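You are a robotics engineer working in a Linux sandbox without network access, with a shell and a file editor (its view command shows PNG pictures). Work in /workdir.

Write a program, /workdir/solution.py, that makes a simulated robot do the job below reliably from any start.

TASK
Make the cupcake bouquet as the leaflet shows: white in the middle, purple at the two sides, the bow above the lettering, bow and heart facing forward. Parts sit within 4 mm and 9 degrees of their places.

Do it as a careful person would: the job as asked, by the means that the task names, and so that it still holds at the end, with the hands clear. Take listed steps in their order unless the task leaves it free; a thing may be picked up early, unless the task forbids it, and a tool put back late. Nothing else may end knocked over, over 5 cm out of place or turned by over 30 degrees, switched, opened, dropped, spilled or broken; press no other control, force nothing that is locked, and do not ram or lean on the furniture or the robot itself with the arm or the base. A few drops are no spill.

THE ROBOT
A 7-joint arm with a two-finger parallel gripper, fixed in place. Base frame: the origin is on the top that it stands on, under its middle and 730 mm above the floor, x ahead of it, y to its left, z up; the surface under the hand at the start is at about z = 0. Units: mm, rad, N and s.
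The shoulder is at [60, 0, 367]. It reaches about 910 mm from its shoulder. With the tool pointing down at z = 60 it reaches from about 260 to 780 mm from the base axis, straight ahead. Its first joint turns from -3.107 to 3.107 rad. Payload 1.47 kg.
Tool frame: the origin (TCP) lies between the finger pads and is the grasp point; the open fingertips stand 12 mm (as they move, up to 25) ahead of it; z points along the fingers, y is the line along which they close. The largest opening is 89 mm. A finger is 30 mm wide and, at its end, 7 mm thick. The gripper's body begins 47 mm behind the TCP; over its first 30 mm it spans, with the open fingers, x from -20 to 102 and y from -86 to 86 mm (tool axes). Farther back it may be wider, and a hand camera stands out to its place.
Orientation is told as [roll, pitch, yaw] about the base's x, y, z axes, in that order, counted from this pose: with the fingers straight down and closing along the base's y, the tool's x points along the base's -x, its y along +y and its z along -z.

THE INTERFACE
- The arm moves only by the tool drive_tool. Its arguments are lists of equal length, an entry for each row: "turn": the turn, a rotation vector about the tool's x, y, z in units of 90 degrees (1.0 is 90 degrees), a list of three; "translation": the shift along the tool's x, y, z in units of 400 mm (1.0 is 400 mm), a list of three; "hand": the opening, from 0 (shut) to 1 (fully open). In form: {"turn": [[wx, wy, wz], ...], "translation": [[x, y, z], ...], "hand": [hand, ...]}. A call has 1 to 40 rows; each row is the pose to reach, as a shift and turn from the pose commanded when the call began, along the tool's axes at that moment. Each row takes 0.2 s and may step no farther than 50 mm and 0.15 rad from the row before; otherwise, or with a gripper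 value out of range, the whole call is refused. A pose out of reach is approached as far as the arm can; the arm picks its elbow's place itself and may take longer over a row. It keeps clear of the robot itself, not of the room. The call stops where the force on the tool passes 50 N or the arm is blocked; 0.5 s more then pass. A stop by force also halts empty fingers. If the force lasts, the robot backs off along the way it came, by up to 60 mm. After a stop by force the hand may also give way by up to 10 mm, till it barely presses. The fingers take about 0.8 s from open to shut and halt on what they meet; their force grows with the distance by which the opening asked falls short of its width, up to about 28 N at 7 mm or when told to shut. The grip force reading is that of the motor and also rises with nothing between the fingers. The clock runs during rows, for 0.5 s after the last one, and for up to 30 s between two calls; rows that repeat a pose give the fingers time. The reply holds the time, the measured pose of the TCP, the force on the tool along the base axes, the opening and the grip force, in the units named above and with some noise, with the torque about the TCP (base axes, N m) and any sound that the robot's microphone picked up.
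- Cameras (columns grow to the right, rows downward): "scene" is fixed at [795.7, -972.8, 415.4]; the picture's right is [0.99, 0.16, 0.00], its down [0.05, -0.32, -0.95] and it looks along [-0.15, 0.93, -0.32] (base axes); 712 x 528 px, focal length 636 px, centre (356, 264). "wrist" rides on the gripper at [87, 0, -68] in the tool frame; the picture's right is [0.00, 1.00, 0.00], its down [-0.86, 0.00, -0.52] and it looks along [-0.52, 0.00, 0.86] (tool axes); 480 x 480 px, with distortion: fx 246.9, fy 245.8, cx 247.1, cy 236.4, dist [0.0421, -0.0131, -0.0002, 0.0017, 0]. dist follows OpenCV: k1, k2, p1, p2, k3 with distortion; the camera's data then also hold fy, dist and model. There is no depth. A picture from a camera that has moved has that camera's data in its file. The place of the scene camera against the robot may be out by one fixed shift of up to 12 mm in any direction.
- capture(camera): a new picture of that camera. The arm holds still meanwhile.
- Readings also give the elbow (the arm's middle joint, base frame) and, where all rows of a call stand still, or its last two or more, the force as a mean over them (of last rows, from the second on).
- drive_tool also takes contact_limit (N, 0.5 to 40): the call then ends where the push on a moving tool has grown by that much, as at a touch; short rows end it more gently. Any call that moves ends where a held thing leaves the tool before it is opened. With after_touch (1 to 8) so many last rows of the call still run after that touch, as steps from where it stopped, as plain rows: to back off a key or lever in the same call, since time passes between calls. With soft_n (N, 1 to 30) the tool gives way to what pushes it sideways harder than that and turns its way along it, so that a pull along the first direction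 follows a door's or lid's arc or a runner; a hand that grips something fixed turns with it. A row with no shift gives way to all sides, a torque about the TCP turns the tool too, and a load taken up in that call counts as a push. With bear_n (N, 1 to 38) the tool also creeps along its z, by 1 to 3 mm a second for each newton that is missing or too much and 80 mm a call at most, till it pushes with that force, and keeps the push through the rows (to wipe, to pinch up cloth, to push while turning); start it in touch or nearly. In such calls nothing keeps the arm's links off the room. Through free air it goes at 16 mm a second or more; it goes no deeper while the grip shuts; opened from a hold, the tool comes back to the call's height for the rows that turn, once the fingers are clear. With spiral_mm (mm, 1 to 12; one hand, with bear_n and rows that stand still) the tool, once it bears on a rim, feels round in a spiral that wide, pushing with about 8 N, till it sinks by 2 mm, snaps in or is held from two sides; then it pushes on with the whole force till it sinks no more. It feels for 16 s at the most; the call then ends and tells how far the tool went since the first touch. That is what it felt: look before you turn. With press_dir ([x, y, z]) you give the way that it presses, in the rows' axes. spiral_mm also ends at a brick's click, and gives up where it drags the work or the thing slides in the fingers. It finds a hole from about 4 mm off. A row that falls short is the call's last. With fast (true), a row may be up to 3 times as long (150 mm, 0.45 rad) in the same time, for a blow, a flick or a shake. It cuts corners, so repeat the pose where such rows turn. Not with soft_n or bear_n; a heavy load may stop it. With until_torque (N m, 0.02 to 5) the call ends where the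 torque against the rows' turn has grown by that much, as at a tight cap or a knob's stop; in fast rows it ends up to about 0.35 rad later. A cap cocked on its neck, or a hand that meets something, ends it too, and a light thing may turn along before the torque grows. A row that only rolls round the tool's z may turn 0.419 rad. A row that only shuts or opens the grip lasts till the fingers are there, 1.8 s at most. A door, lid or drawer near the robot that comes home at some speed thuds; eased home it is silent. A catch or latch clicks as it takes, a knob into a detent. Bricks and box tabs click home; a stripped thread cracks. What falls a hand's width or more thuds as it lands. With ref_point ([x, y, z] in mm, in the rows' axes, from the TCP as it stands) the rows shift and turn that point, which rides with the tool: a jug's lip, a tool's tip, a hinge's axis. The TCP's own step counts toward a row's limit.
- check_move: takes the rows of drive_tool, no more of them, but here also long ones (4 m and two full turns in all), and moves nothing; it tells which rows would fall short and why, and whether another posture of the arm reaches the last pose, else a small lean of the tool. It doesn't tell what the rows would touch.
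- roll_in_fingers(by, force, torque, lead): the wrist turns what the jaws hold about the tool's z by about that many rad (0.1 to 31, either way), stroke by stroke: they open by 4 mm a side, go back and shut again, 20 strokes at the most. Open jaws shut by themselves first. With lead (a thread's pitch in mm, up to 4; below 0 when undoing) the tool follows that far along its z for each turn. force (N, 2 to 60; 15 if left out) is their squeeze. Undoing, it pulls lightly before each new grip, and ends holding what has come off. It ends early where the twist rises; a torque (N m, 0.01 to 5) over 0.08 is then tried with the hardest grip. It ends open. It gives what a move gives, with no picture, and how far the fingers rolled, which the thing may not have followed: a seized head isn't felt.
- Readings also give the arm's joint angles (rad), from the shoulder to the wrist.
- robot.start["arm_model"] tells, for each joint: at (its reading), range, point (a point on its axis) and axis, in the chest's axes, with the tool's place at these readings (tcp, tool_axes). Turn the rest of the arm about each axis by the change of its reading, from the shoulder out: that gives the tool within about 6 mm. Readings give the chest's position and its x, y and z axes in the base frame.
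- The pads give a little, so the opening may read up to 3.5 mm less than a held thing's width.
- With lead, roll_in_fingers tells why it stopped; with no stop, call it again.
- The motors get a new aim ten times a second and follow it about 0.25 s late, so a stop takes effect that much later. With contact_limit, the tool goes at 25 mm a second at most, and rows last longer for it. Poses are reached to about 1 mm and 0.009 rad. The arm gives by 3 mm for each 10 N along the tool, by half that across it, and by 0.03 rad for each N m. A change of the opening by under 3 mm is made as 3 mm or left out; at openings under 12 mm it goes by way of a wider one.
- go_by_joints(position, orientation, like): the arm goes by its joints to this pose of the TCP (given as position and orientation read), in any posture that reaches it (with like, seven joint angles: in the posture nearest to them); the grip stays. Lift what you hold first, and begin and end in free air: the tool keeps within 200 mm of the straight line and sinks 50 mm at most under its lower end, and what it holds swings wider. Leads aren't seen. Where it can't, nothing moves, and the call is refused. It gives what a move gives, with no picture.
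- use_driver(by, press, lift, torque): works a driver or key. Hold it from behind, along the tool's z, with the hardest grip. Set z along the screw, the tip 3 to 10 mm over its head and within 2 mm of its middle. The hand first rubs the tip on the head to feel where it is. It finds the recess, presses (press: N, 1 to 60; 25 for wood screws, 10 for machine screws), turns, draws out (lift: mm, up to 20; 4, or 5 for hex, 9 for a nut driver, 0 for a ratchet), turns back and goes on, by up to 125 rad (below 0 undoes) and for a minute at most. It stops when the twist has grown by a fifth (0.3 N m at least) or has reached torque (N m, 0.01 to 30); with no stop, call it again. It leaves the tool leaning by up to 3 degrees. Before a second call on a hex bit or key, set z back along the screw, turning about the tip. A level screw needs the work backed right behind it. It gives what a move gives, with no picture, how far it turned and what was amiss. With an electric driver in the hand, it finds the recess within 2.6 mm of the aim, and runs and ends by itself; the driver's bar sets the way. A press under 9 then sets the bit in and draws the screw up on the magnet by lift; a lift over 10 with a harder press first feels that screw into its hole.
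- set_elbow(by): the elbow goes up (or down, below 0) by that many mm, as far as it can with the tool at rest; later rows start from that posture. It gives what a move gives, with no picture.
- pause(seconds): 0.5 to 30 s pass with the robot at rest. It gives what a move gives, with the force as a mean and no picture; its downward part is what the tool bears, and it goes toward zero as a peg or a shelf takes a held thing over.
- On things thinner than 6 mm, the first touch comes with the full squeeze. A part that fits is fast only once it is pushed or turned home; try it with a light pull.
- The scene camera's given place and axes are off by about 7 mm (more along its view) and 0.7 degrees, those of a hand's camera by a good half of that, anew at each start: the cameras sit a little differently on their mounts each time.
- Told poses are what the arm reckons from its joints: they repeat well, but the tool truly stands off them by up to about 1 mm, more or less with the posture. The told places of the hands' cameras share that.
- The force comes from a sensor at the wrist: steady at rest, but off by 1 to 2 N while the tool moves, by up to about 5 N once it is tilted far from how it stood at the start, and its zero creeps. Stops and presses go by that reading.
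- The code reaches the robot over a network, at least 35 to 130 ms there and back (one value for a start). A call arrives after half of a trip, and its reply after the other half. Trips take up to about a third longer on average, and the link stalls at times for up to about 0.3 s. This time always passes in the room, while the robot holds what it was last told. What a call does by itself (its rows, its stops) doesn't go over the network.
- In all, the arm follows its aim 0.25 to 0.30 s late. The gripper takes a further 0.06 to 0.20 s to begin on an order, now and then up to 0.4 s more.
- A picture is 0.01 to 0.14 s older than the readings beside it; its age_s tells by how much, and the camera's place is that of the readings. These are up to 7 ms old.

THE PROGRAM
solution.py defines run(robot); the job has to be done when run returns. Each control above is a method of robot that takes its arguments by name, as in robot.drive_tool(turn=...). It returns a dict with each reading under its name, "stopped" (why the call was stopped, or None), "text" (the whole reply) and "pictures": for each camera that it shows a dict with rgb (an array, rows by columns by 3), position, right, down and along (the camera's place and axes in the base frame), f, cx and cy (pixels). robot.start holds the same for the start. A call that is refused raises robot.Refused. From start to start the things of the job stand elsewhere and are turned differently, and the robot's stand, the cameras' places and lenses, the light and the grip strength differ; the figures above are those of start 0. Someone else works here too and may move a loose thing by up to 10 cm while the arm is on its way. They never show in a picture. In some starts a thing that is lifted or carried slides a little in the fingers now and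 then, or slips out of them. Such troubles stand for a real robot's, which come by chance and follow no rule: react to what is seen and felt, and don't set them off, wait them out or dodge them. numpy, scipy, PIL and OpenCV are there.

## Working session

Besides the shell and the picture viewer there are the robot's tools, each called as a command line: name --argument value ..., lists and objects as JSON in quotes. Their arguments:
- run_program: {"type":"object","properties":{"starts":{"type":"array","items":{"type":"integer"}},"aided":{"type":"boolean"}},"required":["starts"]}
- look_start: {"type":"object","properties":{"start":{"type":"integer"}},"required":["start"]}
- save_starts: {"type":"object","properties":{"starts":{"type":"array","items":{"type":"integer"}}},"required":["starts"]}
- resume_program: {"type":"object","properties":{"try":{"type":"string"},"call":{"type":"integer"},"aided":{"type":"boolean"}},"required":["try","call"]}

Start 0 reads:
time_s: 0.0
position: [458.1, 66.2, 351.2]
orientation: [0.0, 0.0, -0.002]
force: [0.0, 0.0, 0.0]
moment: [0.0, 0.0, 0.0]
opening: 88.7
grip_force: 0.1
joint angles: [1.593, -0.752, -1.126, 2.169, -0.675, 1.401, -2.403]
elbow: [112.0, -183.0, 596.0]
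chest position: [-0.1, 0.1, 367.0]
chest axes: [[1.0, 0.0002, 0.0], [-0.0002, 1.0, 0.0], [0.0, 0.0, 1.0]]
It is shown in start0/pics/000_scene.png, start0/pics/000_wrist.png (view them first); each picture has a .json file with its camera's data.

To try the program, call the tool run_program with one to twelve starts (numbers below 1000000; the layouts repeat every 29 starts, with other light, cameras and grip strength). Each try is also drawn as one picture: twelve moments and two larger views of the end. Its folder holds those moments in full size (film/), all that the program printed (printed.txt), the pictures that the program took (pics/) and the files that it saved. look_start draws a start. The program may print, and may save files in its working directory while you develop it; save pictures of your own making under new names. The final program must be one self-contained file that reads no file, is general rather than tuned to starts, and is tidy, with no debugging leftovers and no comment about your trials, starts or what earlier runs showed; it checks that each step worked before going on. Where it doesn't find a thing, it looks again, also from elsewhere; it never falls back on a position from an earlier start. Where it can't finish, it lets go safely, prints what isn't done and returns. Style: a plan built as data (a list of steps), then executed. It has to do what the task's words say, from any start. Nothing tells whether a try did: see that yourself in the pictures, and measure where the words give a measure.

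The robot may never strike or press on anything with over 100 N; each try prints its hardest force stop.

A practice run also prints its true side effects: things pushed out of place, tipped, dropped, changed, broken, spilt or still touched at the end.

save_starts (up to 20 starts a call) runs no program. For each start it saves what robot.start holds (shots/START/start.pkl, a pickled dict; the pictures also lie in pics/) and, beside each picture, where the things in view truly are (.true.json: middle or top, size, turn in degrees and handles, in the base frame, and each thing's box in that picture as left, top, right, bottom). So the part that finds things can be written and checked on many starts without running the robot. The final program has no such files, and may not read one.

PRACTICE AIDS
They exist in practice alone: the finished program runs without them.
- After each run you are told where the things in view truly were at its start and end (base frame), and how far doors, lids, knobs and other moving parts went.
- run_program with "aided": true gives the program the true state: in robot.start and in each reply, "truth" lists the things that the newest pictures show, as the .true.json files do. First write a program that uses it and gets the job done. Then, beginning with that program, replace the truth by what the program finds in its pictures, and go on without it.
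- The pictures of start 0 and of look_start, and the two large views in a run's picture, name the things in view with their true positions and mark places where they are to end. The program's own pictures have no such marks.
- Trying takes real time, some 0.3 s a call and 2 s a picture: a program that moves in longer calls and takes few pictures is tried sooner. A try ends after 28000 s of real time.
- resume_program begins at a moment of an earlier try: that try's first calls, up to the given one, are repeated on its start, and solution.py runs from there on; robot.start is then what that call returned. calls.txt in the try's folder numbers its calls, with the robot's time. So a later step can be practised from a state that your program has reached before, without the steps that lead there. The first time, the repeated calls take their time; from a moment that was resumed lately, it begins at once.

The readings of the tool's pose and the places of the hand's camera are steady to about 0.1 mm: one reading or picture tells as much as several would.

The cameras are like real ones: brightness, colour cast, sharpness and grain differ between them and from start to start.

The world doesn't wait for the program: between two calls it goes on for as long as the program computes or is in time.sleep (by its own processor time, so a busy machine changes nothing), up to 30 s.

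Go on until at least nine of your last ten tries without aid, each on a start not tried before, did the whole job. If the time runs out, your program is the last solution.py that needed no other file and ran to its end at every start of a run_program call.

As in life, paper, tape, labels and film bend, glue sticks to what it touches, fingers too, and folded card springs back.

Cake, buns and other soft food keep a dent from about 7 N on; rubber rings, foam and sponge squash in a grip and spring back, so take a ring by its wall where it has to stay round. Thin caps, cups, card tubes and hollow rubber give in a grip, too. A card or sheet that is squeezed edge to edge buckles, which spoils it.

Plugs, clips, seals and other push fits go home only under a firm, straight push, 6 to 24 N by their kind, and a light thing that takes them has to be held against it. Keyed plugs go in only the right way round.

```bash
cd /workdir; ls -laR . | head -50; cat start0/pics/*.json
```

```text
.:
total 16
drwxr-xr-x  4 agent agent 4096 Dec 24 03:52 .
drwxr-xr-x 22 root  root  4096 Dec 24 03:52 ..
drwxr-xr-x  2 agent agent 4096 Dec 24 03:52 pics
drwxr-xr-x  3 agent agent 4096 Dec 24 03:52 start0

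./pics:
total 8
drwxr-xr-x 2 agent agent 4096 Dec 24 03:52 .
drwxr-xr-x 4 agent agent 4096 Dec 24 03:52 ..

./start0:
total 12
drwxr-xr-x 3 agent agent 4096 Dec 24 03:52 .
drwxr-xr-x 4 agent agent 4096 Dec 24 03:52 ..
drwxr-xr-x 2 agent agent 4096 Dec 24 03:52 pics

./start0/pics:
total 892
drwxr-xr-x 2 agent agent   4096 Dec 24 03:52 .
drwxr-xr-x 3 agent agent   4096 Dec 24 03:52 ..
-rw-r--r-- 1 agent agent    194 Jan  1  1970 000_scene.json
-rw-r--r-- 1 agent agent 557422 Jan  1  1970 000_scene.png
-rw-r--r-- 1 agent agent    270 Jan  1  1970 000_wrist.json
-rw-r--r-- 1 agent agent 335467 Jan  1  1970 000_wrist.png
{"position": [795.7, -972.8, 415.4], "right": [0.9869, 0.1614, 0.0], "down": [0.0521, -0.3185, -0.9465], "along": [-0.1528, 0.9341, -0.3227], "f": 635.7, "cx": 356.0, "cy": 264.0, "age_s": 0.12}{"position": [371.8, 66.8, 418.3], "right": [0.0005, 1.0, -0.0001], "down": [0.856, -0.0003, 0.5169], "along": [0.5169, -0.0003, -0.856], "f": 246.9, "cx": 247.1, "cy": 236.4, "fy": 245.8, "dist": [0.0421, -0.0131, -0.0002, 0.0017, 0], "model": "radial", "age_s": 0.037}
```

View /workdir/start0/pics/000_scene.png

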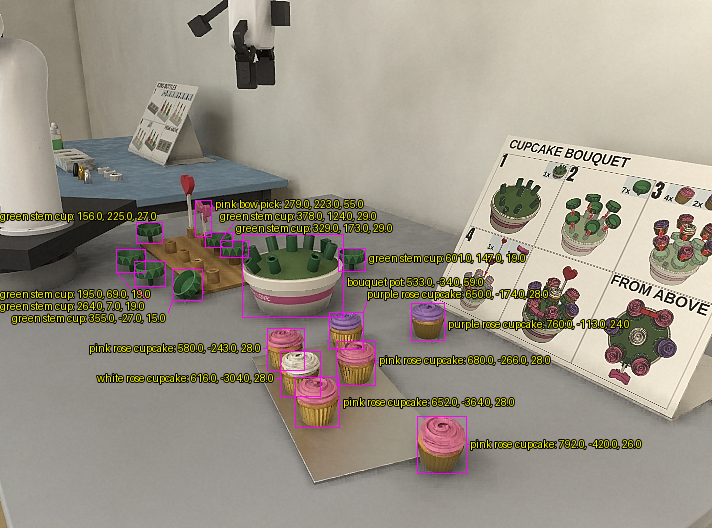

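View /workdir/start0/pics/000_wrist.png

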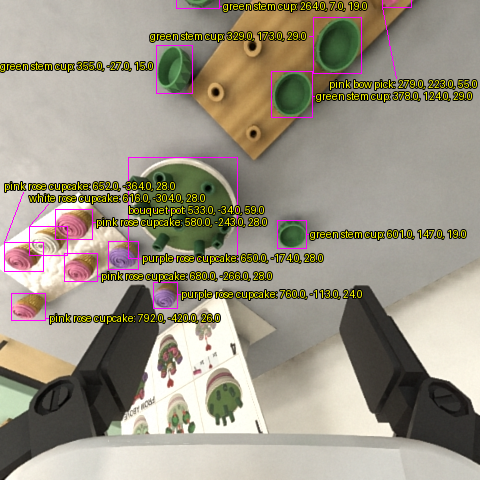

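save_starts --starts '[0,1,2,3,4,5,6,7,8,9,10,11,12,13,14,15,16,17,18]'

```text
shots/0: start.pkl, pics/000_scene.true.json, pics/000_wrist.true.json
shots/1: start.pkl, pics/000_scene.true.json, pics/000_wrist.true.json
shots/2: start.pkl, pics/000_scene.true.json, pics/000_wrist.true.json
shots/3: start.pkl, pics/000_scene.true.json, pics/000_wrist.true.json
shots/4: start.pkl, pics/000_scene.true.json, pics/000_wrist.true.json
shots/5: start.pkl, pics/000_scene.true.json, pics/000_wrist.true.json
shots/6: start.pkl, pics/000_scene.true.json, pics/000_wrist.true.json
shots/7: start.pkl, pics/000_scene.true.json, pics/000_wrist.true.json
shots/8: start.pkl, pics/000_scene.true.json, pics/000_wrist.true.json
shots/9: start.pkl, pics/000_scene.true.json, pics/000_wrist.true.json
shots/10: start.pkl, pics/000_scene.true.json, pics/000_wrist.true.json
shots/11: start.pkl, pics/000_scene.true.json, pics/000_wrist.true.json
shots/12: start.pkl, pics/000_scene.true.json, pics/000_wrist.true.json
shots/13: start.pkl, pics/000_scene.true.json, pics/000_wrist.true.json
shots/14: start.pkl, pics/000_scene.true.json, pics/000_wrist.true.json
shots/15: start.pkl, pics/000_scene.true.json, pics/000_wrist.true.json
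shots/16: start.pkl, pics/000_scene.true.json, pics/000_wrist.true.json
shots/17: start.pkl, pics/000_scene.true.json, pics/000_wrist.true.json
shots/18: start.pkl, pics/000_scene.true.json, pics/000_wrist.true.json
```

```bash
cd /workdir; ls -R shots | head -40; cat shots/0/pics/*true.json; nproc; free -g; python3 -c "import cv2,scipy,numpy,sys;print(cv2.__version__,scipy.__version__,numpy.__version__,sys.version)"; pip list 2>/dev/null
```

```text
shots:
0
1
10
11
12
13
14
15
16
17
18
2
3
4
5
6
7
8
9

shots/0:
pics
start.pkl

shots/0/pics:
000_scene.json
000_scene.png
000_scene.true.json
000_wrist.json
000_wrist.png
000_wrist.true.json

shots/1:
pics
start.pkl

shots/1/pics:
000_scene.json
000_scene.png
{"time_s": 0.0, "things": [{"name": "bouquet pot", "centre": [533.0, -34.0, 59.0], "size": [162.0, 168.0, 118.0], "yaw": -42.0, "tilt": 0, "foot_top_z": [0.0, 118.0], "box": [242, 234, 343, 317]}, {"name": "green stem cup", "centre": [156.0, 225.0, 27.0], "size": [50.0, 50.0, 37.0], "yaw": -65.0, "tilt": 0, "foot_top_z": [8.0, 45.0], "box": [136, 222, 162, 243]}, {"name": "green stem cup", "centre": [195.0, 69.0, 19.0], "size": [50.0, 50.0, 37.0], "yaw": 160.0, "tilt": 0, "foot_top_z": [0.0, 37.0], "box": [116, 249, 145, 272]}, {"name": "green stem cup", "centre": [329.0, 173.0, 29.0], "size": [50.0, 50.0, 37.0], "yaw": -45.0, "tilt": 0, "foot_top_z": [10.0, 47.0], "box": [205, 232, 232, 247]}, {"name": "green stem cup", "centre": [264.0, 7.0, 19.0], "size": [50.0, 50.0, 37.0], "yaw": 113.0, "tilt": 0, "foot_top_z": [0.0, 37.0], "box": [134, 261, 165, 286]}, {"name": "green stem cup", "centre": [355.0, -27.0, 15.0], "size": [50.0, 50.0, 37.0], "yaw": 151.0, "tilt": 45, "foot_top_z": [-19.0, 49.0], "box": [172, 269, 202, 300]}, {"name": "green stem cup", "centre": [601.0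, 147.0, 19.0], "size": [50.0, 50.0, 37.0], "yaw": 73.0, "tilt": 0, "foot_top_z": [0.0, 37.0], "box": [338, 248, 365, 271]}, {"name": "green stem cup", "centre": [378.0, 124.0, 29.0], "size": [50.0, 50.0, 37.0], "yaw": -45.0, "tilt": 0, "foot_top_z": [10.0, 47.0], "box": [220, 240, 248, 257]}, {"name": "white rose cupcake", "centre": [616.0, -304.0, 28.0], "size": [50.0, 50.0, 48.0], "yaw": -149.0, "tilt": 0, "foot_top_z": [4.0, 52.0], "box": [280, 351, 320, 396]}, {"name": "purple rose cupcake", "centre": [760.0, -113.0, 24.0], "size": [50.0, 50.0, 48.0], "yaw": 64.0, "tilt": 0, "foot_top_z": [0.0, 48.0], "box": [411, 303, 444, 340]}, {"name": "pink rose cupcake", "centre": [580.0, -243.0, 28.0], "size": [50.0, 50.0, 48.0], "yaw": -55.0, "tilt": 0, "foot_top_z": [4.0, 52.0], "box": [267, 328, 304, 370]}, {"name": "pink rose cupcake", "centre": [792.0, -420.0, 26.0], "size": [50.0, 50.0, 48.0], "yaw": -169.0, "tilt": 8, "foot_top_z": [-2.0, 54.0], "box": [417, 416, 466, 473]}, {"name": "purple rose cupcake", "centre": [650.0, -174.0, 28.0], "size": [50.0, 50.0, 48.0], "yaw": 1.0, "tilt": 0, "foot_top_z": [4.0, 52.0], "box": [329, 312, 363, 349]}, {"name": "pink rose cupcake", "centre": [652.0, -364.0, 28.0], "size": [50.0, 50.0, 48.0], "yaw": 86.0, "tilt": 0, "foot_top_z": [4.0, 52.0], "box": [295, 377, 339, 427]}, {"name": "pink rose cupcake", "centre": [680.0, -266.0, 28.0], "size": [50.0, 50.0, 48.0], "yaw": 133.0, "tilt": 0, "foot_top_z": [4.0, 52.0], "box": [336, 341, 375, 385]}, {"name": "pink bow pick", "centre": [279.0, 223.0, 55.0], "size": [56.0, 14.0, 93.0], "yaw": -45.0, "tilt": 0, "foot_top_z": [8.0, 101.0], "box": [195, 200, 211, 236]}]}{"time_s": 0.0, "things": [{"name": "bouquet pot", "centre": [533.0, -34.0, 59.0], "size": [162.0, 168.0, 118.0], "yaw": -42.0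, "tilt": 0, "foot_top_z": [0.0, 118.0], "box": [128, 157, 237, 258]}, {"name": "green stem cup", "centre": [156.0, 225.0, 27.0], "size": [50.0, 50.0, 37.0], "yaw": -65.0, "tilt": 0, "foot_top_z": [8.0, 45.0]}, {"name": "green stem cup", "centre": [195.0, 69.0, 19.0], "size": [50.0, 50.0, 37.0], "yaw": 160.0, "tilt": 0, "foot_top_z": [0.0, 37.0]}, {"name": "green stem cup", "centre": [329.0, 173.0, 29.0], "size": [50.0, 50.0, 37.0], "yaw": -45.0, "tilt": 0, "foot_top_z": [10.0, 47.0], "box": [313, 17, 361, 73]}, {"name": "green stem cup", "centre": [264.0, 7.0, 19.0], "size": [50.0, 50.0, 37.0], "yaw": 113.0, "tilt": 0, "foot_top_z": [0.0, 37.0], "box": [176, -12, 219, 8]}, {"name": "green stem cup", "centre": [355.0, -27.0, 15.0], "size": [50.0, 50.0, 37.0], "yaw": 151.0, "tilt": 45, "foot_top_z": [-19.0, 49.0], "box": [156, 45, 192, 93]}, {"name": "green stem cup", "centre": [601.0, 147.0, 19.0], "size": [50.0, 50.0, 37.0], "yaw": 73.0, "tilt": 0, "foot_top_z": [0.0, 37.0], "box": [277, 220, 306, 248]}, {"name": "green stem cup", "centre": [378.0, 124.0, 29.0], "size": [50.0, 50.0, 37.0], "yaw": -45.0, "tilt": 0, "foot_top_z": [10.0, 47.0], "box": [271, 71, 312, 117]}, {"name": "white rose cupcake", "centre": [616.0, -304.0, 28.0], "size": [50.0, 50.0, 48.0], "yaw": -149.0, "tilt": 0, "foot_top_z": [4.0, 52.0], "box": [29, 226, 67, 255]}, {"name": "purple rose cupcake", "centre": [760.0, -113.0, 24.0], "size": [50.0, 50.0, 48.0], "yaw": 64.0, "tilt": 0, "foot_top_z": [0.0, 48.0], "box": [153, 282, 177, 308]}, {"name": "pink rose cupcake", "centre": [580.0, -243.0, 28.0], "size": [50.0, 50.0, 48.0], "yaw": -55.0, "tilt": 0, "foot_top_z": [4.0, 52.0], "box": [55, 209, 92, 239]}, {"name": "pink rose cupcake", "centre": [792.0, -420.0, 26.0], "size": [50.0, 50.0, 48.0], "yaw":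 -169.0, "tilt": 8, "foot_top_z": [-2.0, 54.0], "box": [11, 293, 45, 320]}, {"name": "purple rose cupcake", "centre": [650.0, -174.0, 28.0], "size": [50.0, 50.0, 48.0], "yaw": 1.0, "tilt": 0, "foot_top_z": [4.0, 52.0], "box": [108, 241, 138, 269]}, {"name": "pink rose cupcake", "centre": [652.0, -364.0, 28.0], "size": [50.0, 50.0, 48.0], "yaw": 86.0, "tilt": 0, "foot_top_z": [4.0, 52.0], "box": [4, 242, 43, 271]}, {"name": "pink rose cupcake", "centre": [680.0, -266.0, 28.0], "size": [50.0, 50.0, 48.0], "yaw": 133.0, "tilt": 0, "foot_top_z": [4.0, 52.0], "box": [64, 253, 97, 281]}, {"name": "pink bow pick", "centre": [279.0, 223.0, 55.0], "size": [56.0, 14.0, 93.0], "yaw": -45.0, "tilt": 0, "foot_top_z": [8.0, 101.0], "box": [382, -14, 411, 7]}]}2
               total        used        free      shared  buff/cache   available
Mem:               3           0           3           0           0           3
Swap:              0           0           0
4.12.0 1.16.1 2.3.5 3.13.15 (main, Aug  5 2026, 12:25:43) [GCC 15.3.0]
```

save_starts --starts '[19,20,21,22,23,24,25,26,27,28]'

```text
shots/19: start.pkl, pics/000_scene.true.json, pics/000_wrist.true.json
shots/20: start.pkl, pics/000_scene.true.json, pics/000_wrist.true.json
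shots/21: start.pkl, pics/000_scene.true.json, pics/000_wrist.true.json
shots/22: start.pkl, pics/000_scene.true.json, pics/000_wrist.true.json
shots/23: start.pkl, pics/000_scene.true.json, pics/000_wrist.true.json
shots/24: start.pkl, pics/000_scene.true.json, pics/000_wrist.true.json
shots/25: start.pkl, pics/000_scene.true.json, pics/000_wrist.true.json
shots/26: start.pkl, pics/000_scene.true.json, pics/000_wrist.true.json
shots/27: start.pkl, pics/000_scene.true.json, pics/000_wrist.true.json
shots/28: start.pkl, pics/000_scene.true.json, pics/000_wrist.true.json
```

```bash
cd /workdir; mkdir -p v; python3 -c "
import pickle,numpy as np
from PIL import Image
d=pickle.load(open('shots/0/start.pkl','rb'))
for k,v in d.items():
    if k!='pictures': print(k,repr(v))
for k,v in d['pictures'].items(): print(k,{a:b for a,b in v.items() if a!='rgb'})
im=Image.fromarray(d['pictures']['scene']['rgb'])
im.crop((430,120,712,430)).resize((1128,1240),Image.LANCZOS).save('v/a.png')
im.crop((100,160,400,340)).resize((1500,900),Image.LANCZOS).save('v/b.png')
"
```

```text
stopped None
text 'time_s: 0.0\nposition: [458.1, 66.2, 351.2]\norientation: [0.0, 0.0, -0.002]\nforce: [0.0, 0.0, 0.0]\nmoment: [0.0, 0.0, 0.0]\nopening: 88.7\ngrip_force: 0.1\njoint angles: [1.593, -0.752, -1.126, 2.169, -0.675, 1.401, -2.403]\nelbow: [112.0, -183.0, 596.0]\nchest position: [-0.1, 0.1, 367.0]\nchest axes: [[1.0, 0.0002, 0.0], [-0.0002, 1.0, 0.0], [0.0, 0.0, 1.0]]'
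time_s 0.0
position [458.1, 66.2, 351.2]
orientation [0.0, 0.0, -0.002]
force [0.0, 0.0, 0.0]
moment [0.0, 0.0, 0.0]
opening 88.7
grip_force 0.1
joint angles [1.593, -0.752, -1.126, 2.169, -0.675, 1.401, -2.403]
elbow [112.0, -183.0, 596.0]
chest position [-0.1, 0.1, 367.0]
chest axes [[1.0, 0.0002, 0.0], [-0.0002, 1.0, 0.0], [0.0, 0.0, 1.0]]
arm_model {'at': [1.59436, -0.75259, -1.12574, 2.16997, -0.67614, 1.40132, -2.40332], 'range': [[-3.05433, 3.05433], [-2.02458, 2.05949], [-3.05433, 3.05433], [-0.05236, 3.15905], [-3.05433, 3.05433], [-1.65806, 3.10669], [-3.05433, 3.05433]], 'point': [[60.0, 0.0, 0.0], [60.0, 0.0, 0.0], [64.7, -200.2, 213.9], [111.7, -182.6, 229.4], [401.9, 15.2, 231.1], [401.9, 15.2, 231.1], [458.1, 66.2, 134.1]], 'axis': [[0.0, 0.0, 1.0], [-0.9997, -0.0235, 0.0], [0.0161, -0.6833, 0.73], [-0.4458, 0.6486, 0.6169], [0.73, 0.6623, -0.1688], [-0.6719, 0.7406, 0.0001], [-0.0001, 0.0, -1.0]], 'slides': [False, False, False, False, False, False, False], 'tcp': [458.1, 66.3, -15.7], 'tool_axes': [[-1.0, 0.0015, 0.0001], [0.0015, 1.0, 0.0], [-0.0001, 0.0, -1.0]]}
scene {'position': array([ 795.7, -972.8,  415.4]), 'right': array([0.9869, 0.1614, 0.    ]), 'down': array([ 0.0521, -0.3185, -0.9465]), 'along': array([-0.1528,  0.9341, -0.3227]), 'f': 635.7, 'cx': 356.0, 'cy': 264.0, 'age_s': 0.12}
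wrist {'position': array([371.8,  66.8, 418.3]), 'right': array([ 5.e-04,  1.e+00, -1.e-04]), 'down': array([ 8.560e-01, -3.000e-04,  5.169e-01]), 'along': array([ 5.169e-01, -3.000e-04, -8.560e-01]), 'f': 246.9, 'cx': 247.1, 'cy': 236.4, 'fy': 245.8, 'dist': array([ 0.0421, -0.0131, -0.0002,  0.0017,  0.    ]), 'model': 'radial', 'age_s': 0.037}
```

View /workdir/v/a.png

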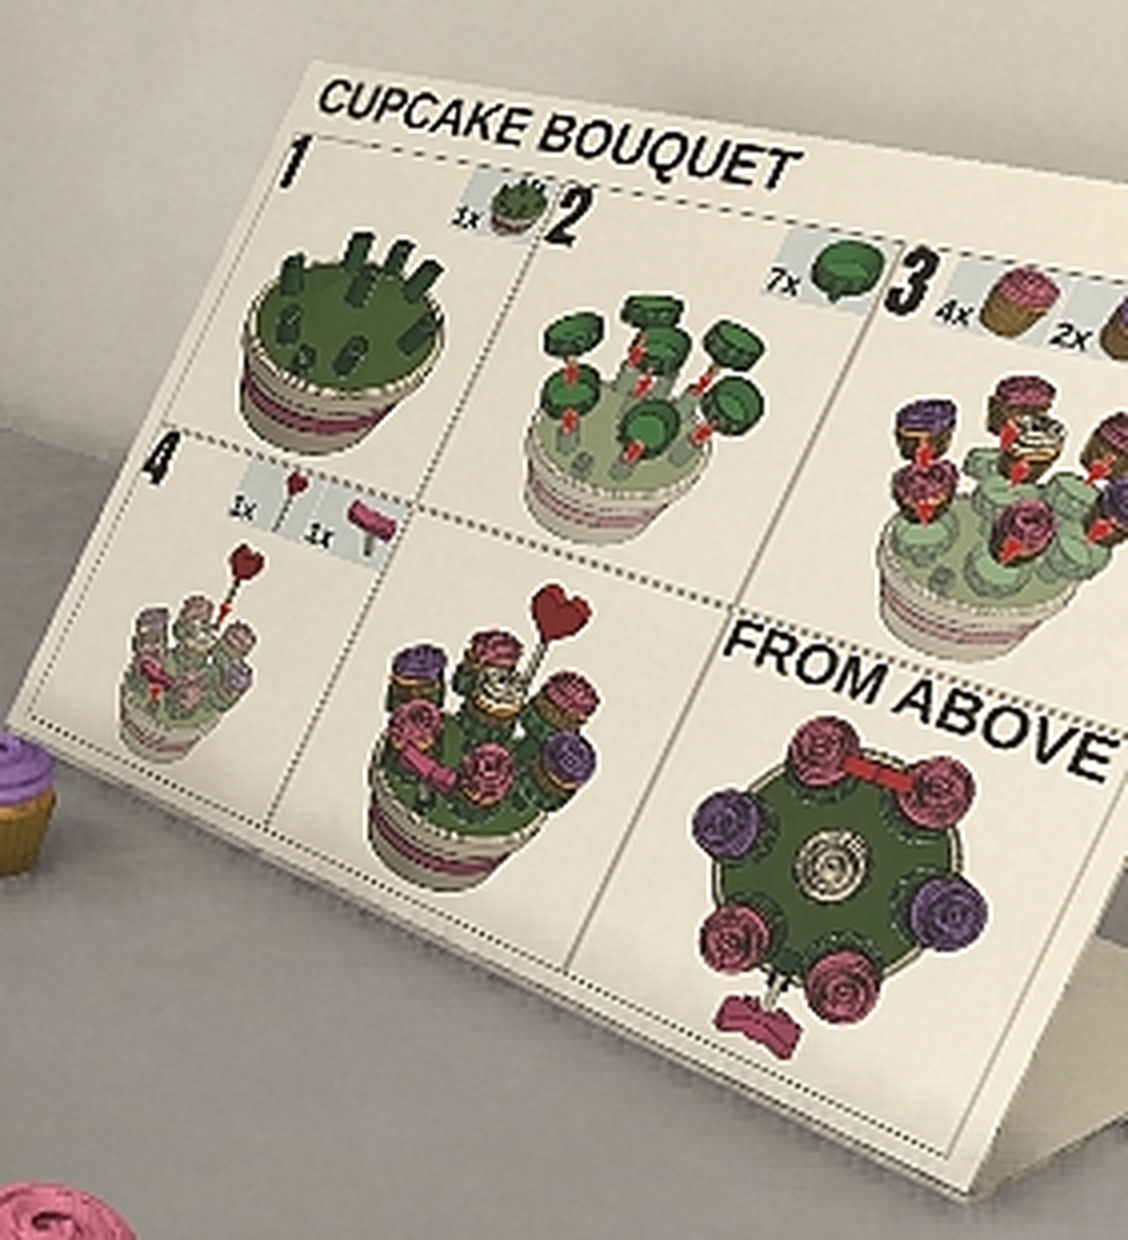

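View /workdir/v/b.png

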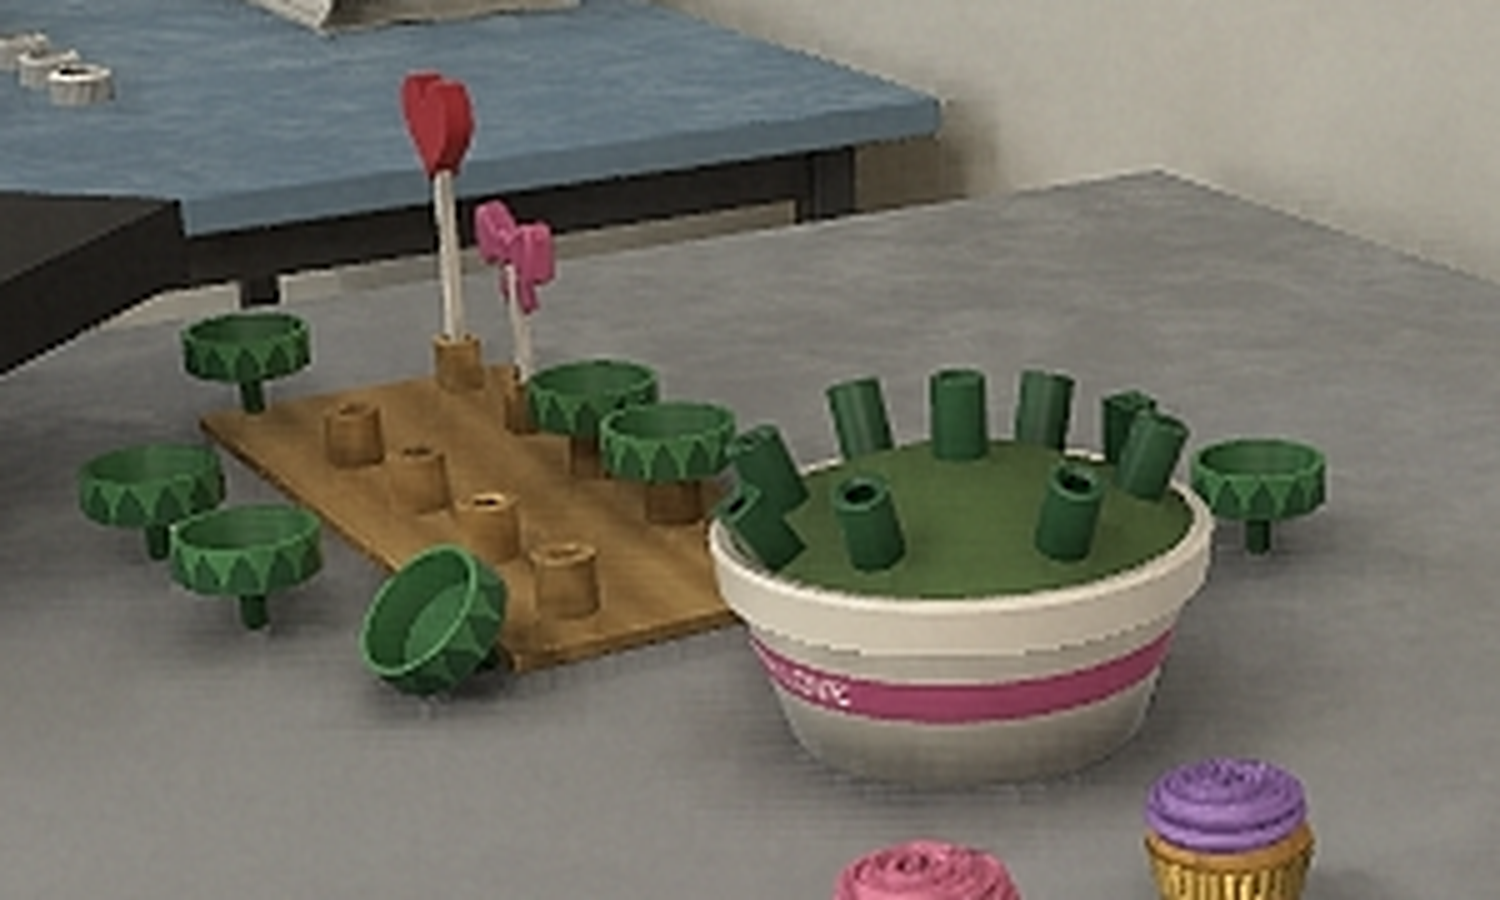

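```bash
cd /workdir; cat > mont.py <<'E'
import pickle,numpy as np,json
from PIL import Image,ImageDraw
for g in range(5):
    M=Image.new('RGB',(712*3,528*2))
    for i in range(6):
        s=g*6+i
        if s>28: break
        d=pickle.load(open(f'shots/{s}/start.pkl','rb'))
        im=Image.fromarray(d['pictures']['scene']['rgb']); ImageDraw.Draw(im).text((5,5),str(s),fill='red')
        M.paste(im,((i%3)*712,(i//3)*528))
    M.save(f'v/m{g}.png')
for s in range(29):
    d=pickle.load(open(f'shots/{s}/start.pkl','rb'))
    t=json.load(open(f'shots/{s}/pics/000_scene.true.json'))['things']
    p=d['pictures']['scene']
    print(s,'tcp',d['position'],d['orientation'],'cam',p['position'],p['along'],p['rgb'].shape,p['f'], d['chest position'])
    sh={'bouquet pot':'POT','green stem cup':'c','white rose cupcake':'W','purple rose cupcake':'U','pink rose cupcake':'K','pink bow pick':'BOW'}
    print('   ',' '.join(f"{sh.get(x['name'],x['name'])}({x['centre'][0]:.0f},{x['centre'][1]:.0f},{x['centre'][2]:.0f}"+(f" y{x['yaw']:.0f}" if 'cup' not in x['name'] else '')+(f" t{x['tilt']}" if x['tilt'] else '')+')' for x in t))
E
python3 mont.py
```

```text
0 tcp [458.1, 66.2, 351.2] [0.0, 0.0, -0.002] cam [ 795.7 -972.8  415.4] [-0.1528  0.9341 -0.3227] (528, 712, 3) 635.7 [-0.1, 0.1, 367.0]
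    POT(533,-34,59 y-42) c(156,225,27) c(195,69,19) c(329,173,29) c(264,7,19) c(355,-27,15 t45) c(601,147,19) c(378,124,29) W(616,-304,28) U(760,-113,24) K(580,-243,28) K(792,-420,26 t8) U(650,-174,28) K(652,-364,28) K(680,-266,28) BOW(279,223,55 y-45)
1 tcp [442.6, 13.8, 315.5] [0.0, 0.0, 0.0] cam [ 799.8 1145.5  416.8] [-0.2873 -0.9284 -0.2357] (528, 712, 3) 725.3 [0.0, -0.1, 367.0]
    POT(382,-24,59 y-45) c(573,358,19) c(421,176,19) c(633,131,29) c(531,134,29) c(482,84,29) c(604,-50,19) c(583,81,29) W(135,-184,28) U(160,-315,28) K(169,-123,28) K(67,-307,28) U(430,-259,24) K(101,-246,28) K(200,-220,28) BOW(682,180,55 y-135)
2 tcp [445.9, -125.5, 320.3] [0.0, 0.0, 0.002] cam [1136.1  703.8  633.6] [-0.5224 -0.7661 -0.3744] (528, 712, 3) 725.3 [-0.1, -0.1, 366.9]
    POT(382,-235,59 y3) c(830,-281,27) c(720,-234,20 t61) c(562,-514,19) c(637,-256,29) c(536,-207,19) c(560,-322,29) c(569,-435,19) W(125,-209,28) U(28,-427,24) K(190,-183,28) K(-5,-262,28) U(218,-251,28) K(60,-236,28) K(153,-278,28) BOW(769,-344,55 y174)
3 tcp [37.1, 501.6, 287.9] [0.0, 0.0, 0.0] cam [-436.5  947.6  404.9] [ 0.7803 -0.5451 -0.3067] (528, 712, 3) 724.8 [-0.0, 0.2, 367.0]
    POT(346,301,59 y-90) c(136,638,19) c(293,607,29) c(367,604,29) c(103,475,19) c(187,359,19) c(416,456,16 t45) c(364,534,29) W(244,52,28) U(339,-56,28) K(250,121,28) U(372,144,27 t11) K(238,-18,28) K(317,45,28) BOW(370,674,55 y-93) red heart pick(373,749,76 y-93)
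4 tcp [461.6, 31.5, 345.9] [0.0, 0.002, -0.003] cam [ 221.9 -718.   623.1] [ 0.0734  0.838  -0.5407] (528, 712, 3) 606.7 [0.0, -0.1, 366.9]
    POT(317,241,59 y-79) c(158,710,27) c(109,639,20 t60) c(196,551,29) c(91,546,27) c(160,274,19) c(349,466,19) W(190,-7,28) U(267,-73,28) K(251,-165,28) U(261,66,28) K(193,-77,28) K(264,-4,28) BOW(214,619,55 y-105) red heart pick(234,691,76 y-105) leaflet(534,-119,133 y-74)
5 tcp [190.0, -478.8, 360.2] [0.0, 0.0, 0.0] cam [1187.7  -13.2  511. ] [-0.8605 -0.2623 -0.4368] (528, 712, 3) 648.7 [-0.2, -0.1, 366.8]
    POT(355,-272,59 y-176) c(710,-181,29) c(640,-181,29) c(531,-426,19) c(570,-181,29) c(475,-62,19) c(473,-238,20 t61) c(570,-255,29) W(101,-250,28) U(69,-347,28) K(344,-114,24) K(-26,-309,28) U(196,-288,28) K(37,-280,28) K(132,-317,28) BOW(710,-255,55 y-180)
6 tcp [446.3, 121.5, 317.2] [0.0, 0.0, 0.002] cam [-284.8 -688.3  432.1] [ 0.7684  0.5337 -0.3531] (528, 712, 3) 638.9 [0.1, 0.2, 367.0]
    POT(463,-109,59 y-120) c(576,279,19) c(406,211,19) c(694,162,27) c(604,104,29) c(555,55,29) c(606,2,29) c(699,16,16 t45) W(165,-195,28) U(306,-371,24) K(217,-149,28) K(59,-287,28) U(295,-225,28) K(112,-241,28) K(213,-251,28) BOW(756,149,55 y-136)
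7 tcp [389.4, 288.0, 292.2] [0.002, -0.002, 0.0] cam [954.5 924.1 437.2] [-0.5484 -0.7665 -0.3341] (528, 712, 3) 725.3 [0.0, 0.0, 367.1]
    POT(339,144,59 y-121) c(608,414,29) c(567,357,29) c(699,198,19) c(527,300,29) c(486,242,29) c(478,-3,19) c(646,122,19) W(216,-87,28) U(185,-229,28) K(273,-46,28) K(102,-168,28) U(539,-78,24) K(159,-127,28) K(311,-128,28) BOW(668,371,55 y-125)
8 tcp [173.9, 378.9, 373.6] [-0.002, 0.0, -0.002] cam [ 218.7 -832.3  585.3] [ 0.1646  0.861  -0.4812] (528, 712, 3) 657.9 [0.0, 0.0, 366.9]
    POT(403,106,59 y82) c(307,569,27) c(98,359,19) c(404,443,29) c(339,365,29) c(250,180,19) c(420,304,29) c(412,374,29) W(183,-107,28) U(509,-223,24) K(184,-37,28) K(181,-247,28) U(258,-38,28) K(182,-177,28) K(438,-84,24) BOW(395,513,55 y-83)
9 tcp [352.2, 173.6, 308.4] [0.002, -0.002, 0.005] cam [904.3 849.7 361.7] [-0.3954 -0.8873 -0.2374] (528, 712, 3) 725.3 [0.1, -0.1, 366.8]
    POT(459,-31,59 y37) c(664,306,29) c(612,258,29) c(793,21,19) c(561,210,29) c(510,162,29) c(560,108,29) c(641,47,19) W(232,-147,28) U(355,-421,24) K(277,-93,28) K(143,-255,28) U(350,-126,28) K(187,-201,28) K(438,-236,24) BOW(714,251,55 y-137)
10 tcp [125.4, -353.9, 344.0] [-0.002, 0.0, 0.002] cam [1445.8  570.9  512.9] [-0.7344 -0.6189 -0.2784] (528, 712, 3) 725.3 [0.1, -0.0, 367.1]
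    POT(466,-189,59 y176) c(701,-86,19) c(740,-181,29) c(740,-255,29) c(670,-181,29) c(600,-181,29) c(600,-255,29) c(559,-353,19) W(194,-248,28) U(98,-283,28) K(376,-43,24) K(69,-185,28) U(222,-346,28) K(131,-217,28) K(160,-314,28) BOW(810,-255,55 y-180)
11 tcp [437.9, 305.5, 348.5] [0.0, 0.0, 0.0] cam [663.9 860.7 572.1] [-0.165  -0.8595 -0.4837] (528, 712, 3) 641.2 [-0.0, 0.2, 367.1]
    POT(442,-74,59 y-135) c(726,307,15 t45) c(475,322,19) c(721,113,29) c(396,229,19) c(265,89,19) c(638,-21,20 t61) c(645,111,24 t44) W(175,-172,28) U(230,-316,26 t9) K(211,-112,28) K(101,-291,28) U(292,-127,28) K(138,-232,28) K(417,-243,24) BOW(769,164,55 y-133)
12 tcp [419.2, 331.0, 330.2] [0.0, 0.0, 0.0] cam [702.5 789.3 573.3] [-0.2416 -0.8121 -0.5312] (528, 712, 3) 573.7 [-0.1, -0.1, 366.9]
    POT(470,-49,59 y53) c(553,379,19) c(477,203,19) c(668,166,29) c(566,169,29) c(517,119,29) c(643,-23,19) c(619,117,29) W(223,-130,28) U(258,-375,24) K(262,-72,28) K(152,-310,26 t9) U(301,-144,28) K(183,-187,28) K(406,-228,24) BOW(718,216,55 y-135)
13 tcp [346.0, -289.8, 356.2] [0.0, 0.0, 0.0] cam [909.9 450.3 547.6] [-0.4843 -0.7476 -0.4545] (528, 712, 3) 662.0 [-0.1, 0.1, 366.9]
    POT(355,-318,59 y101) c(680,-64,19) c(658,-134,16 t45) c(636,-391,19) c(570,-181,29) c(500,-181,29) c(451,-485,19) c(612,-255,23 t45) W(89,-254,28) U(5,-311,28) K(326,-108,24) K(-48,-224,28) U(147,-360,28) K(21,-239,28) K(73,-326,28) BOW(710,-255,55 y-180)
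14 tcp [470.8, 251.8, 323.6] [0.0, 0.0, 0.0] cam [886.1 763.3 452.9] [-0.4353 -0.8124 -0.3879] (528, 712, 3) 612.1 [-0.2, 0.1, 367.0]
    POT(405,-31,59 y-135) c(595,361,19) c(678,137,29) c(747,110,29) c(652,73,29) c(626,8,29) c(662,-53,15 t45) c(721,45,29) W(209,-167,28) U(273,-365,24) K(261,-120,28) K(104,-259,28) U(493,-139,24) K(156,-213,28) K(287,-203,28) BOW(773,175,55 y-112)
15 tcp [474.6, 245.0, 285.4] [0.0, 0.0, 0.0] cam [ 710.9 1245.9  408.1] [-0.2034 -0.9491 -0.2403] (528, 712, 3) 725.3 [-0.1, -0.0, 366.7]
    POT(389,-32,59 y-131) c(617,412,27) c(513,279,29) c(573,235,29) c(472,223,29) c(430,167,29) c(539,116,16 t44) c(686,94,19) W(135,-175,28) U(260,-325,24) K(174,-117,28) K(59,-292,28) U(276,-155,28) K(97,-234,28) K(197,-216,28) BOW(614,292,55 y-126)
16 tcp [108.8, -369.4, 317.5] [0.002, 0.0, 0.0] cam [1493.3  204.3  539.9] [-0.8886 -0.3325 -0.316 ] (528, 712, 3) 725.3 [0.0, -0.0, 367.0]
    POT(288,-364,59 y-3) c(680,-155,20 t60) c(586,-78,19) c(589,-267,29) c(577,-165,20 t60) c(488,-81,19) c(422,-261,20 t60) c(519,-269,29) W(70,-186,28) U(16,-359,24) K(308,-181,24) K(-70,-186,28) U(140,-260,28) K(0,-186,28) K(70,-260,28) BOW(659,-265,55 y-179)
17 tcp [455.7, 81.4, 352.5] [-0.002, 0.0, 0.0] cam [  802.8 -1046.4   452.4] [-0.166   0.9182 -0.3596] (528, 712, 3) 674.3 [-0.0, -0.2, 367.0]
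    POT(518,-143,59 y140) c(219,14,19) c(335,154,29) c(397,195,29) c(248,-105,19) c(323,-233,19) c(515,76,20 t61) c(435,137,29) W(600,-384,28) U(697,-414,28) K(569,-321,28) K(714,-502,28) U(636,-289,28) K(631,-447,28) K(709,-200,24) BOW(358,253,55 y-56)
18 tcp [447.8, -173.7, 386.2] [0.0, 0.0, 0.002] cam [-694.4 -104.3  388.8] [ 0.9008 -0.3546 -0.2507] (528, 712, 3) 669.3 [-0.3, -0.1, 367.0]
    POT(351,-438,59 y-83) c(797,-230,27) c(722,-264,23 t45) c(665,-309,29) c(591,-239,29) c(521,-243,29) c(501,-410,19) c(562,-313,27 t15) W(116,-212,28) U(23,-325,26 t8) K(185,-224,28) K(-22,-189,28) U(173,-297,28) K(47,-201,28) K(136,-411,24) BOW(734,-305,55 y-177)
19 tcp [444.8, 128.2, 281.1] [0.0, 0.0, 0.0] cam [464.8 904.1 584.3] [ 0.0495 -0.873  -0.4852] (528, 712, 3) 725.3 [-0.0, -0.0, 367.0]
    POT(461,-60,59 y-141) c(661,315,20 t60) c(616,218,29) c(642,132,23 t45) c(566,169,29) c(355,183,19) c(569,67,29) c(665,-23,19) W(219,-129,28) U(197,-256,28) K(273,-85,28) K(110,-217,28) U(346,-181,27 t12) K(164,-173,28) K(320,-294,24) BOW(718,216,55 y-135)
20 tcp [104.2, -510.1, 311.4] [0.0, 0.0, 0.0] cam [1177.7   88.3  408.8] [-0.8101 -0.4869 -0.3267] (528, 712, 3) 649.6 [-0.0, -0.2, 367.2]
    POT(397,-415,59 y174) c(706,-145,19) c(690,-281,29) c(690,-355,29) c(620,-281,29) c(550,-281,29) c(565,-448,19) c(590,-545,19) W(125,-267,28) U(124,-494,24) K(194,-257,28) K(-50,-343,27 t11) U(204,-330,28) K(55,-277,28) K(221,-517,24) BOW(760,-355,55 y-180)
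21 tcp [414.4, -266.9, 383.3] [0.0, -0.002, 0.002] cam [921.2 509.9 526.2] [-0.4747 -0.7745 -0.4182] (528, 712, 3) 690.4 [0.0, -0.1, 366.9]
    POT(373,-149,59 y-87) c(787,-200,27) c(660,-188,20 t60) c(662,-289,29) c(598,-12,19) c(544,-101,19) c(522,-280,29) c(592,-285,29) W(170,-186,28) U(78,-310,26 t9) K(240,-186,28) K(-59,-242,24) U(240,-260,28) K(100,-186,28) K(246,-362,24) BOW(732,-294,55 y176)
22 tcp [476.8, -240.6, 293.7] [-0.002, -0.002, 0.003] cam [662.7 882.8 591.3] [-0.2847 -0.8297 -0.4801] (528, 712, 3) 710.5 [-0.0, -0.2, 367.1]
    POT(299,33,59 y49) c(530,322,19) c(446,275,19) c(598,166,29) c(496,169,29) c(446,119,29) c(568,-128,19) c(548,117,29) W(150,-155,28) U(271,-399,24) K(198,-104,28) K(54,-256,28) U(394,-193,24) K(102,-206,28) K(296,-297,24) BOW(647,216,55 y-135)
23 tcp [419.9, 46.1, 322.6] [0.0, 0.0, 0.0] cam [837.8 798.6 416. ] [-0.4258 -0.8199 -0.3828] (528, 712, 3) 697.6 [0.1, 0.0, 366.8]
    POT(395,50,59 y131) c(718,309,27) c(616,218,29) c(706,-72,19) c(566,169,29) c(517,119,29) c(582,-13,19) c(707,46,19) W(186,-133,28) U(256,-347,24) K(291,-99,28) K(81,-289,27 t13) U(342,-163,26 t8) K(133,-179,28) K(291,-264,24) BOW(718,216,55 y-135)
24 tcp [75.5, 373.9, 308.9] [0.002, 0.0, 0.0] cam [-144.  1368.5  561.5] [ 0.3829 -0.8609 -0.335 ] (528, 712, 3) 725.3 [0.0, -0.0, 366.8]
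    POT(298,211,59 y-96) c(124,502,19) c(102,370,19) c(405,523,29) c(332,452,29) c(101,275,19) c(407,383,29) c(406,453,29) W(234,-38,28) U(404,-108,24) K(237,31,28) K(272,-234,26 t7) U(361,55,26 t10) K(230,-108,28) K(439,-29,24) BOW(404,593,55 y-89)
25 tcp [94.7, -464.2, 322.9] [-0.002, 0.0, 0.0] cam [ -252.5 -1002.    457.4] [ 0.6619  0.647  -0.3785] (528, 712, 3) 655.7 [0.0, 0.1, 367.1]
    POT(297,-334,59 y-179) c(284,151,27) c(196,68,19) c(396,27,29) c(110,-159,19) c(194,-172,19) c(458,-253,19) c(409,-42,29) W(208,-537,28) U(384,-603,24) K(221,-469,28) K(217,-730,26 t9) U(383,-520,24) K(194,-606,28) K(280,-552,28) BOW(383,96,55 y-79)
26 tcp [483.4, 48.6, 333.4] [0.0, 0.002, 0.003] cam [1123.4 1040.   701.4] [-0.5515 -0.7    -0.4536] (528, 712, 3) 725.3 [-0.2, -0.0, 367.0]
    POT(330,131,59 y-39) c(554,430,19) c(662,304,29) c(696,239,29) c(464,318,19) c(508,123,19) c(572,173,29) c(634,206,29) W(227,-123,28) U(212,-269,28) K(275,-72,28) K(131,-225,28) U(402,-27,24) K(179,-174,28) K(385,-137,26 t9) BOW(758,271,55 y-152)
27 tcp [440.1, -143.9, 382.1] [0.0, 0.0, 0.002] cam [  804.5 -1388.4   549. ] [-0.1293  0.9441 -0.3031] (528, 712, 3) 725.3 [-0.1, -0.0, 367.1]
    POT(455,-124,59 y148) c(169,-4,19) c(297,215,29) c(360,254,29) c(248,44,19) c(333,4,19) c(492,142,15 t45) c(397,195,29) W(595,-325,28) U(697,-316,28) K(543,-279,28) K(701,-417,28) U(663,-140,24) K(648,-371,28) K(763,-177,24) BOW(323,314,55 y-58)
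28 tcp [447.6, 116.6, 334.2] [0.0, 0.002, 0.0] cam [  152.  -1070.8   704.3] [ 0.221   0.8706 -0.4396] (528, 712, 3) 725.3 [0.2, 0.1, 367.1]
    POT(440,197,59 y-1) c(321,643,27) c(116,371,19) c(390,530,29) c(326,451,29) c(201,214,19) c(409,392,29) c(400,461,29) W(181,-57,28) U(499,-147,24) K(168,12,28) K(208,-194,28) U(441,43,24) K(194,-125,28) K(266,-86,28) BOW(381,600,55 y-82)
```

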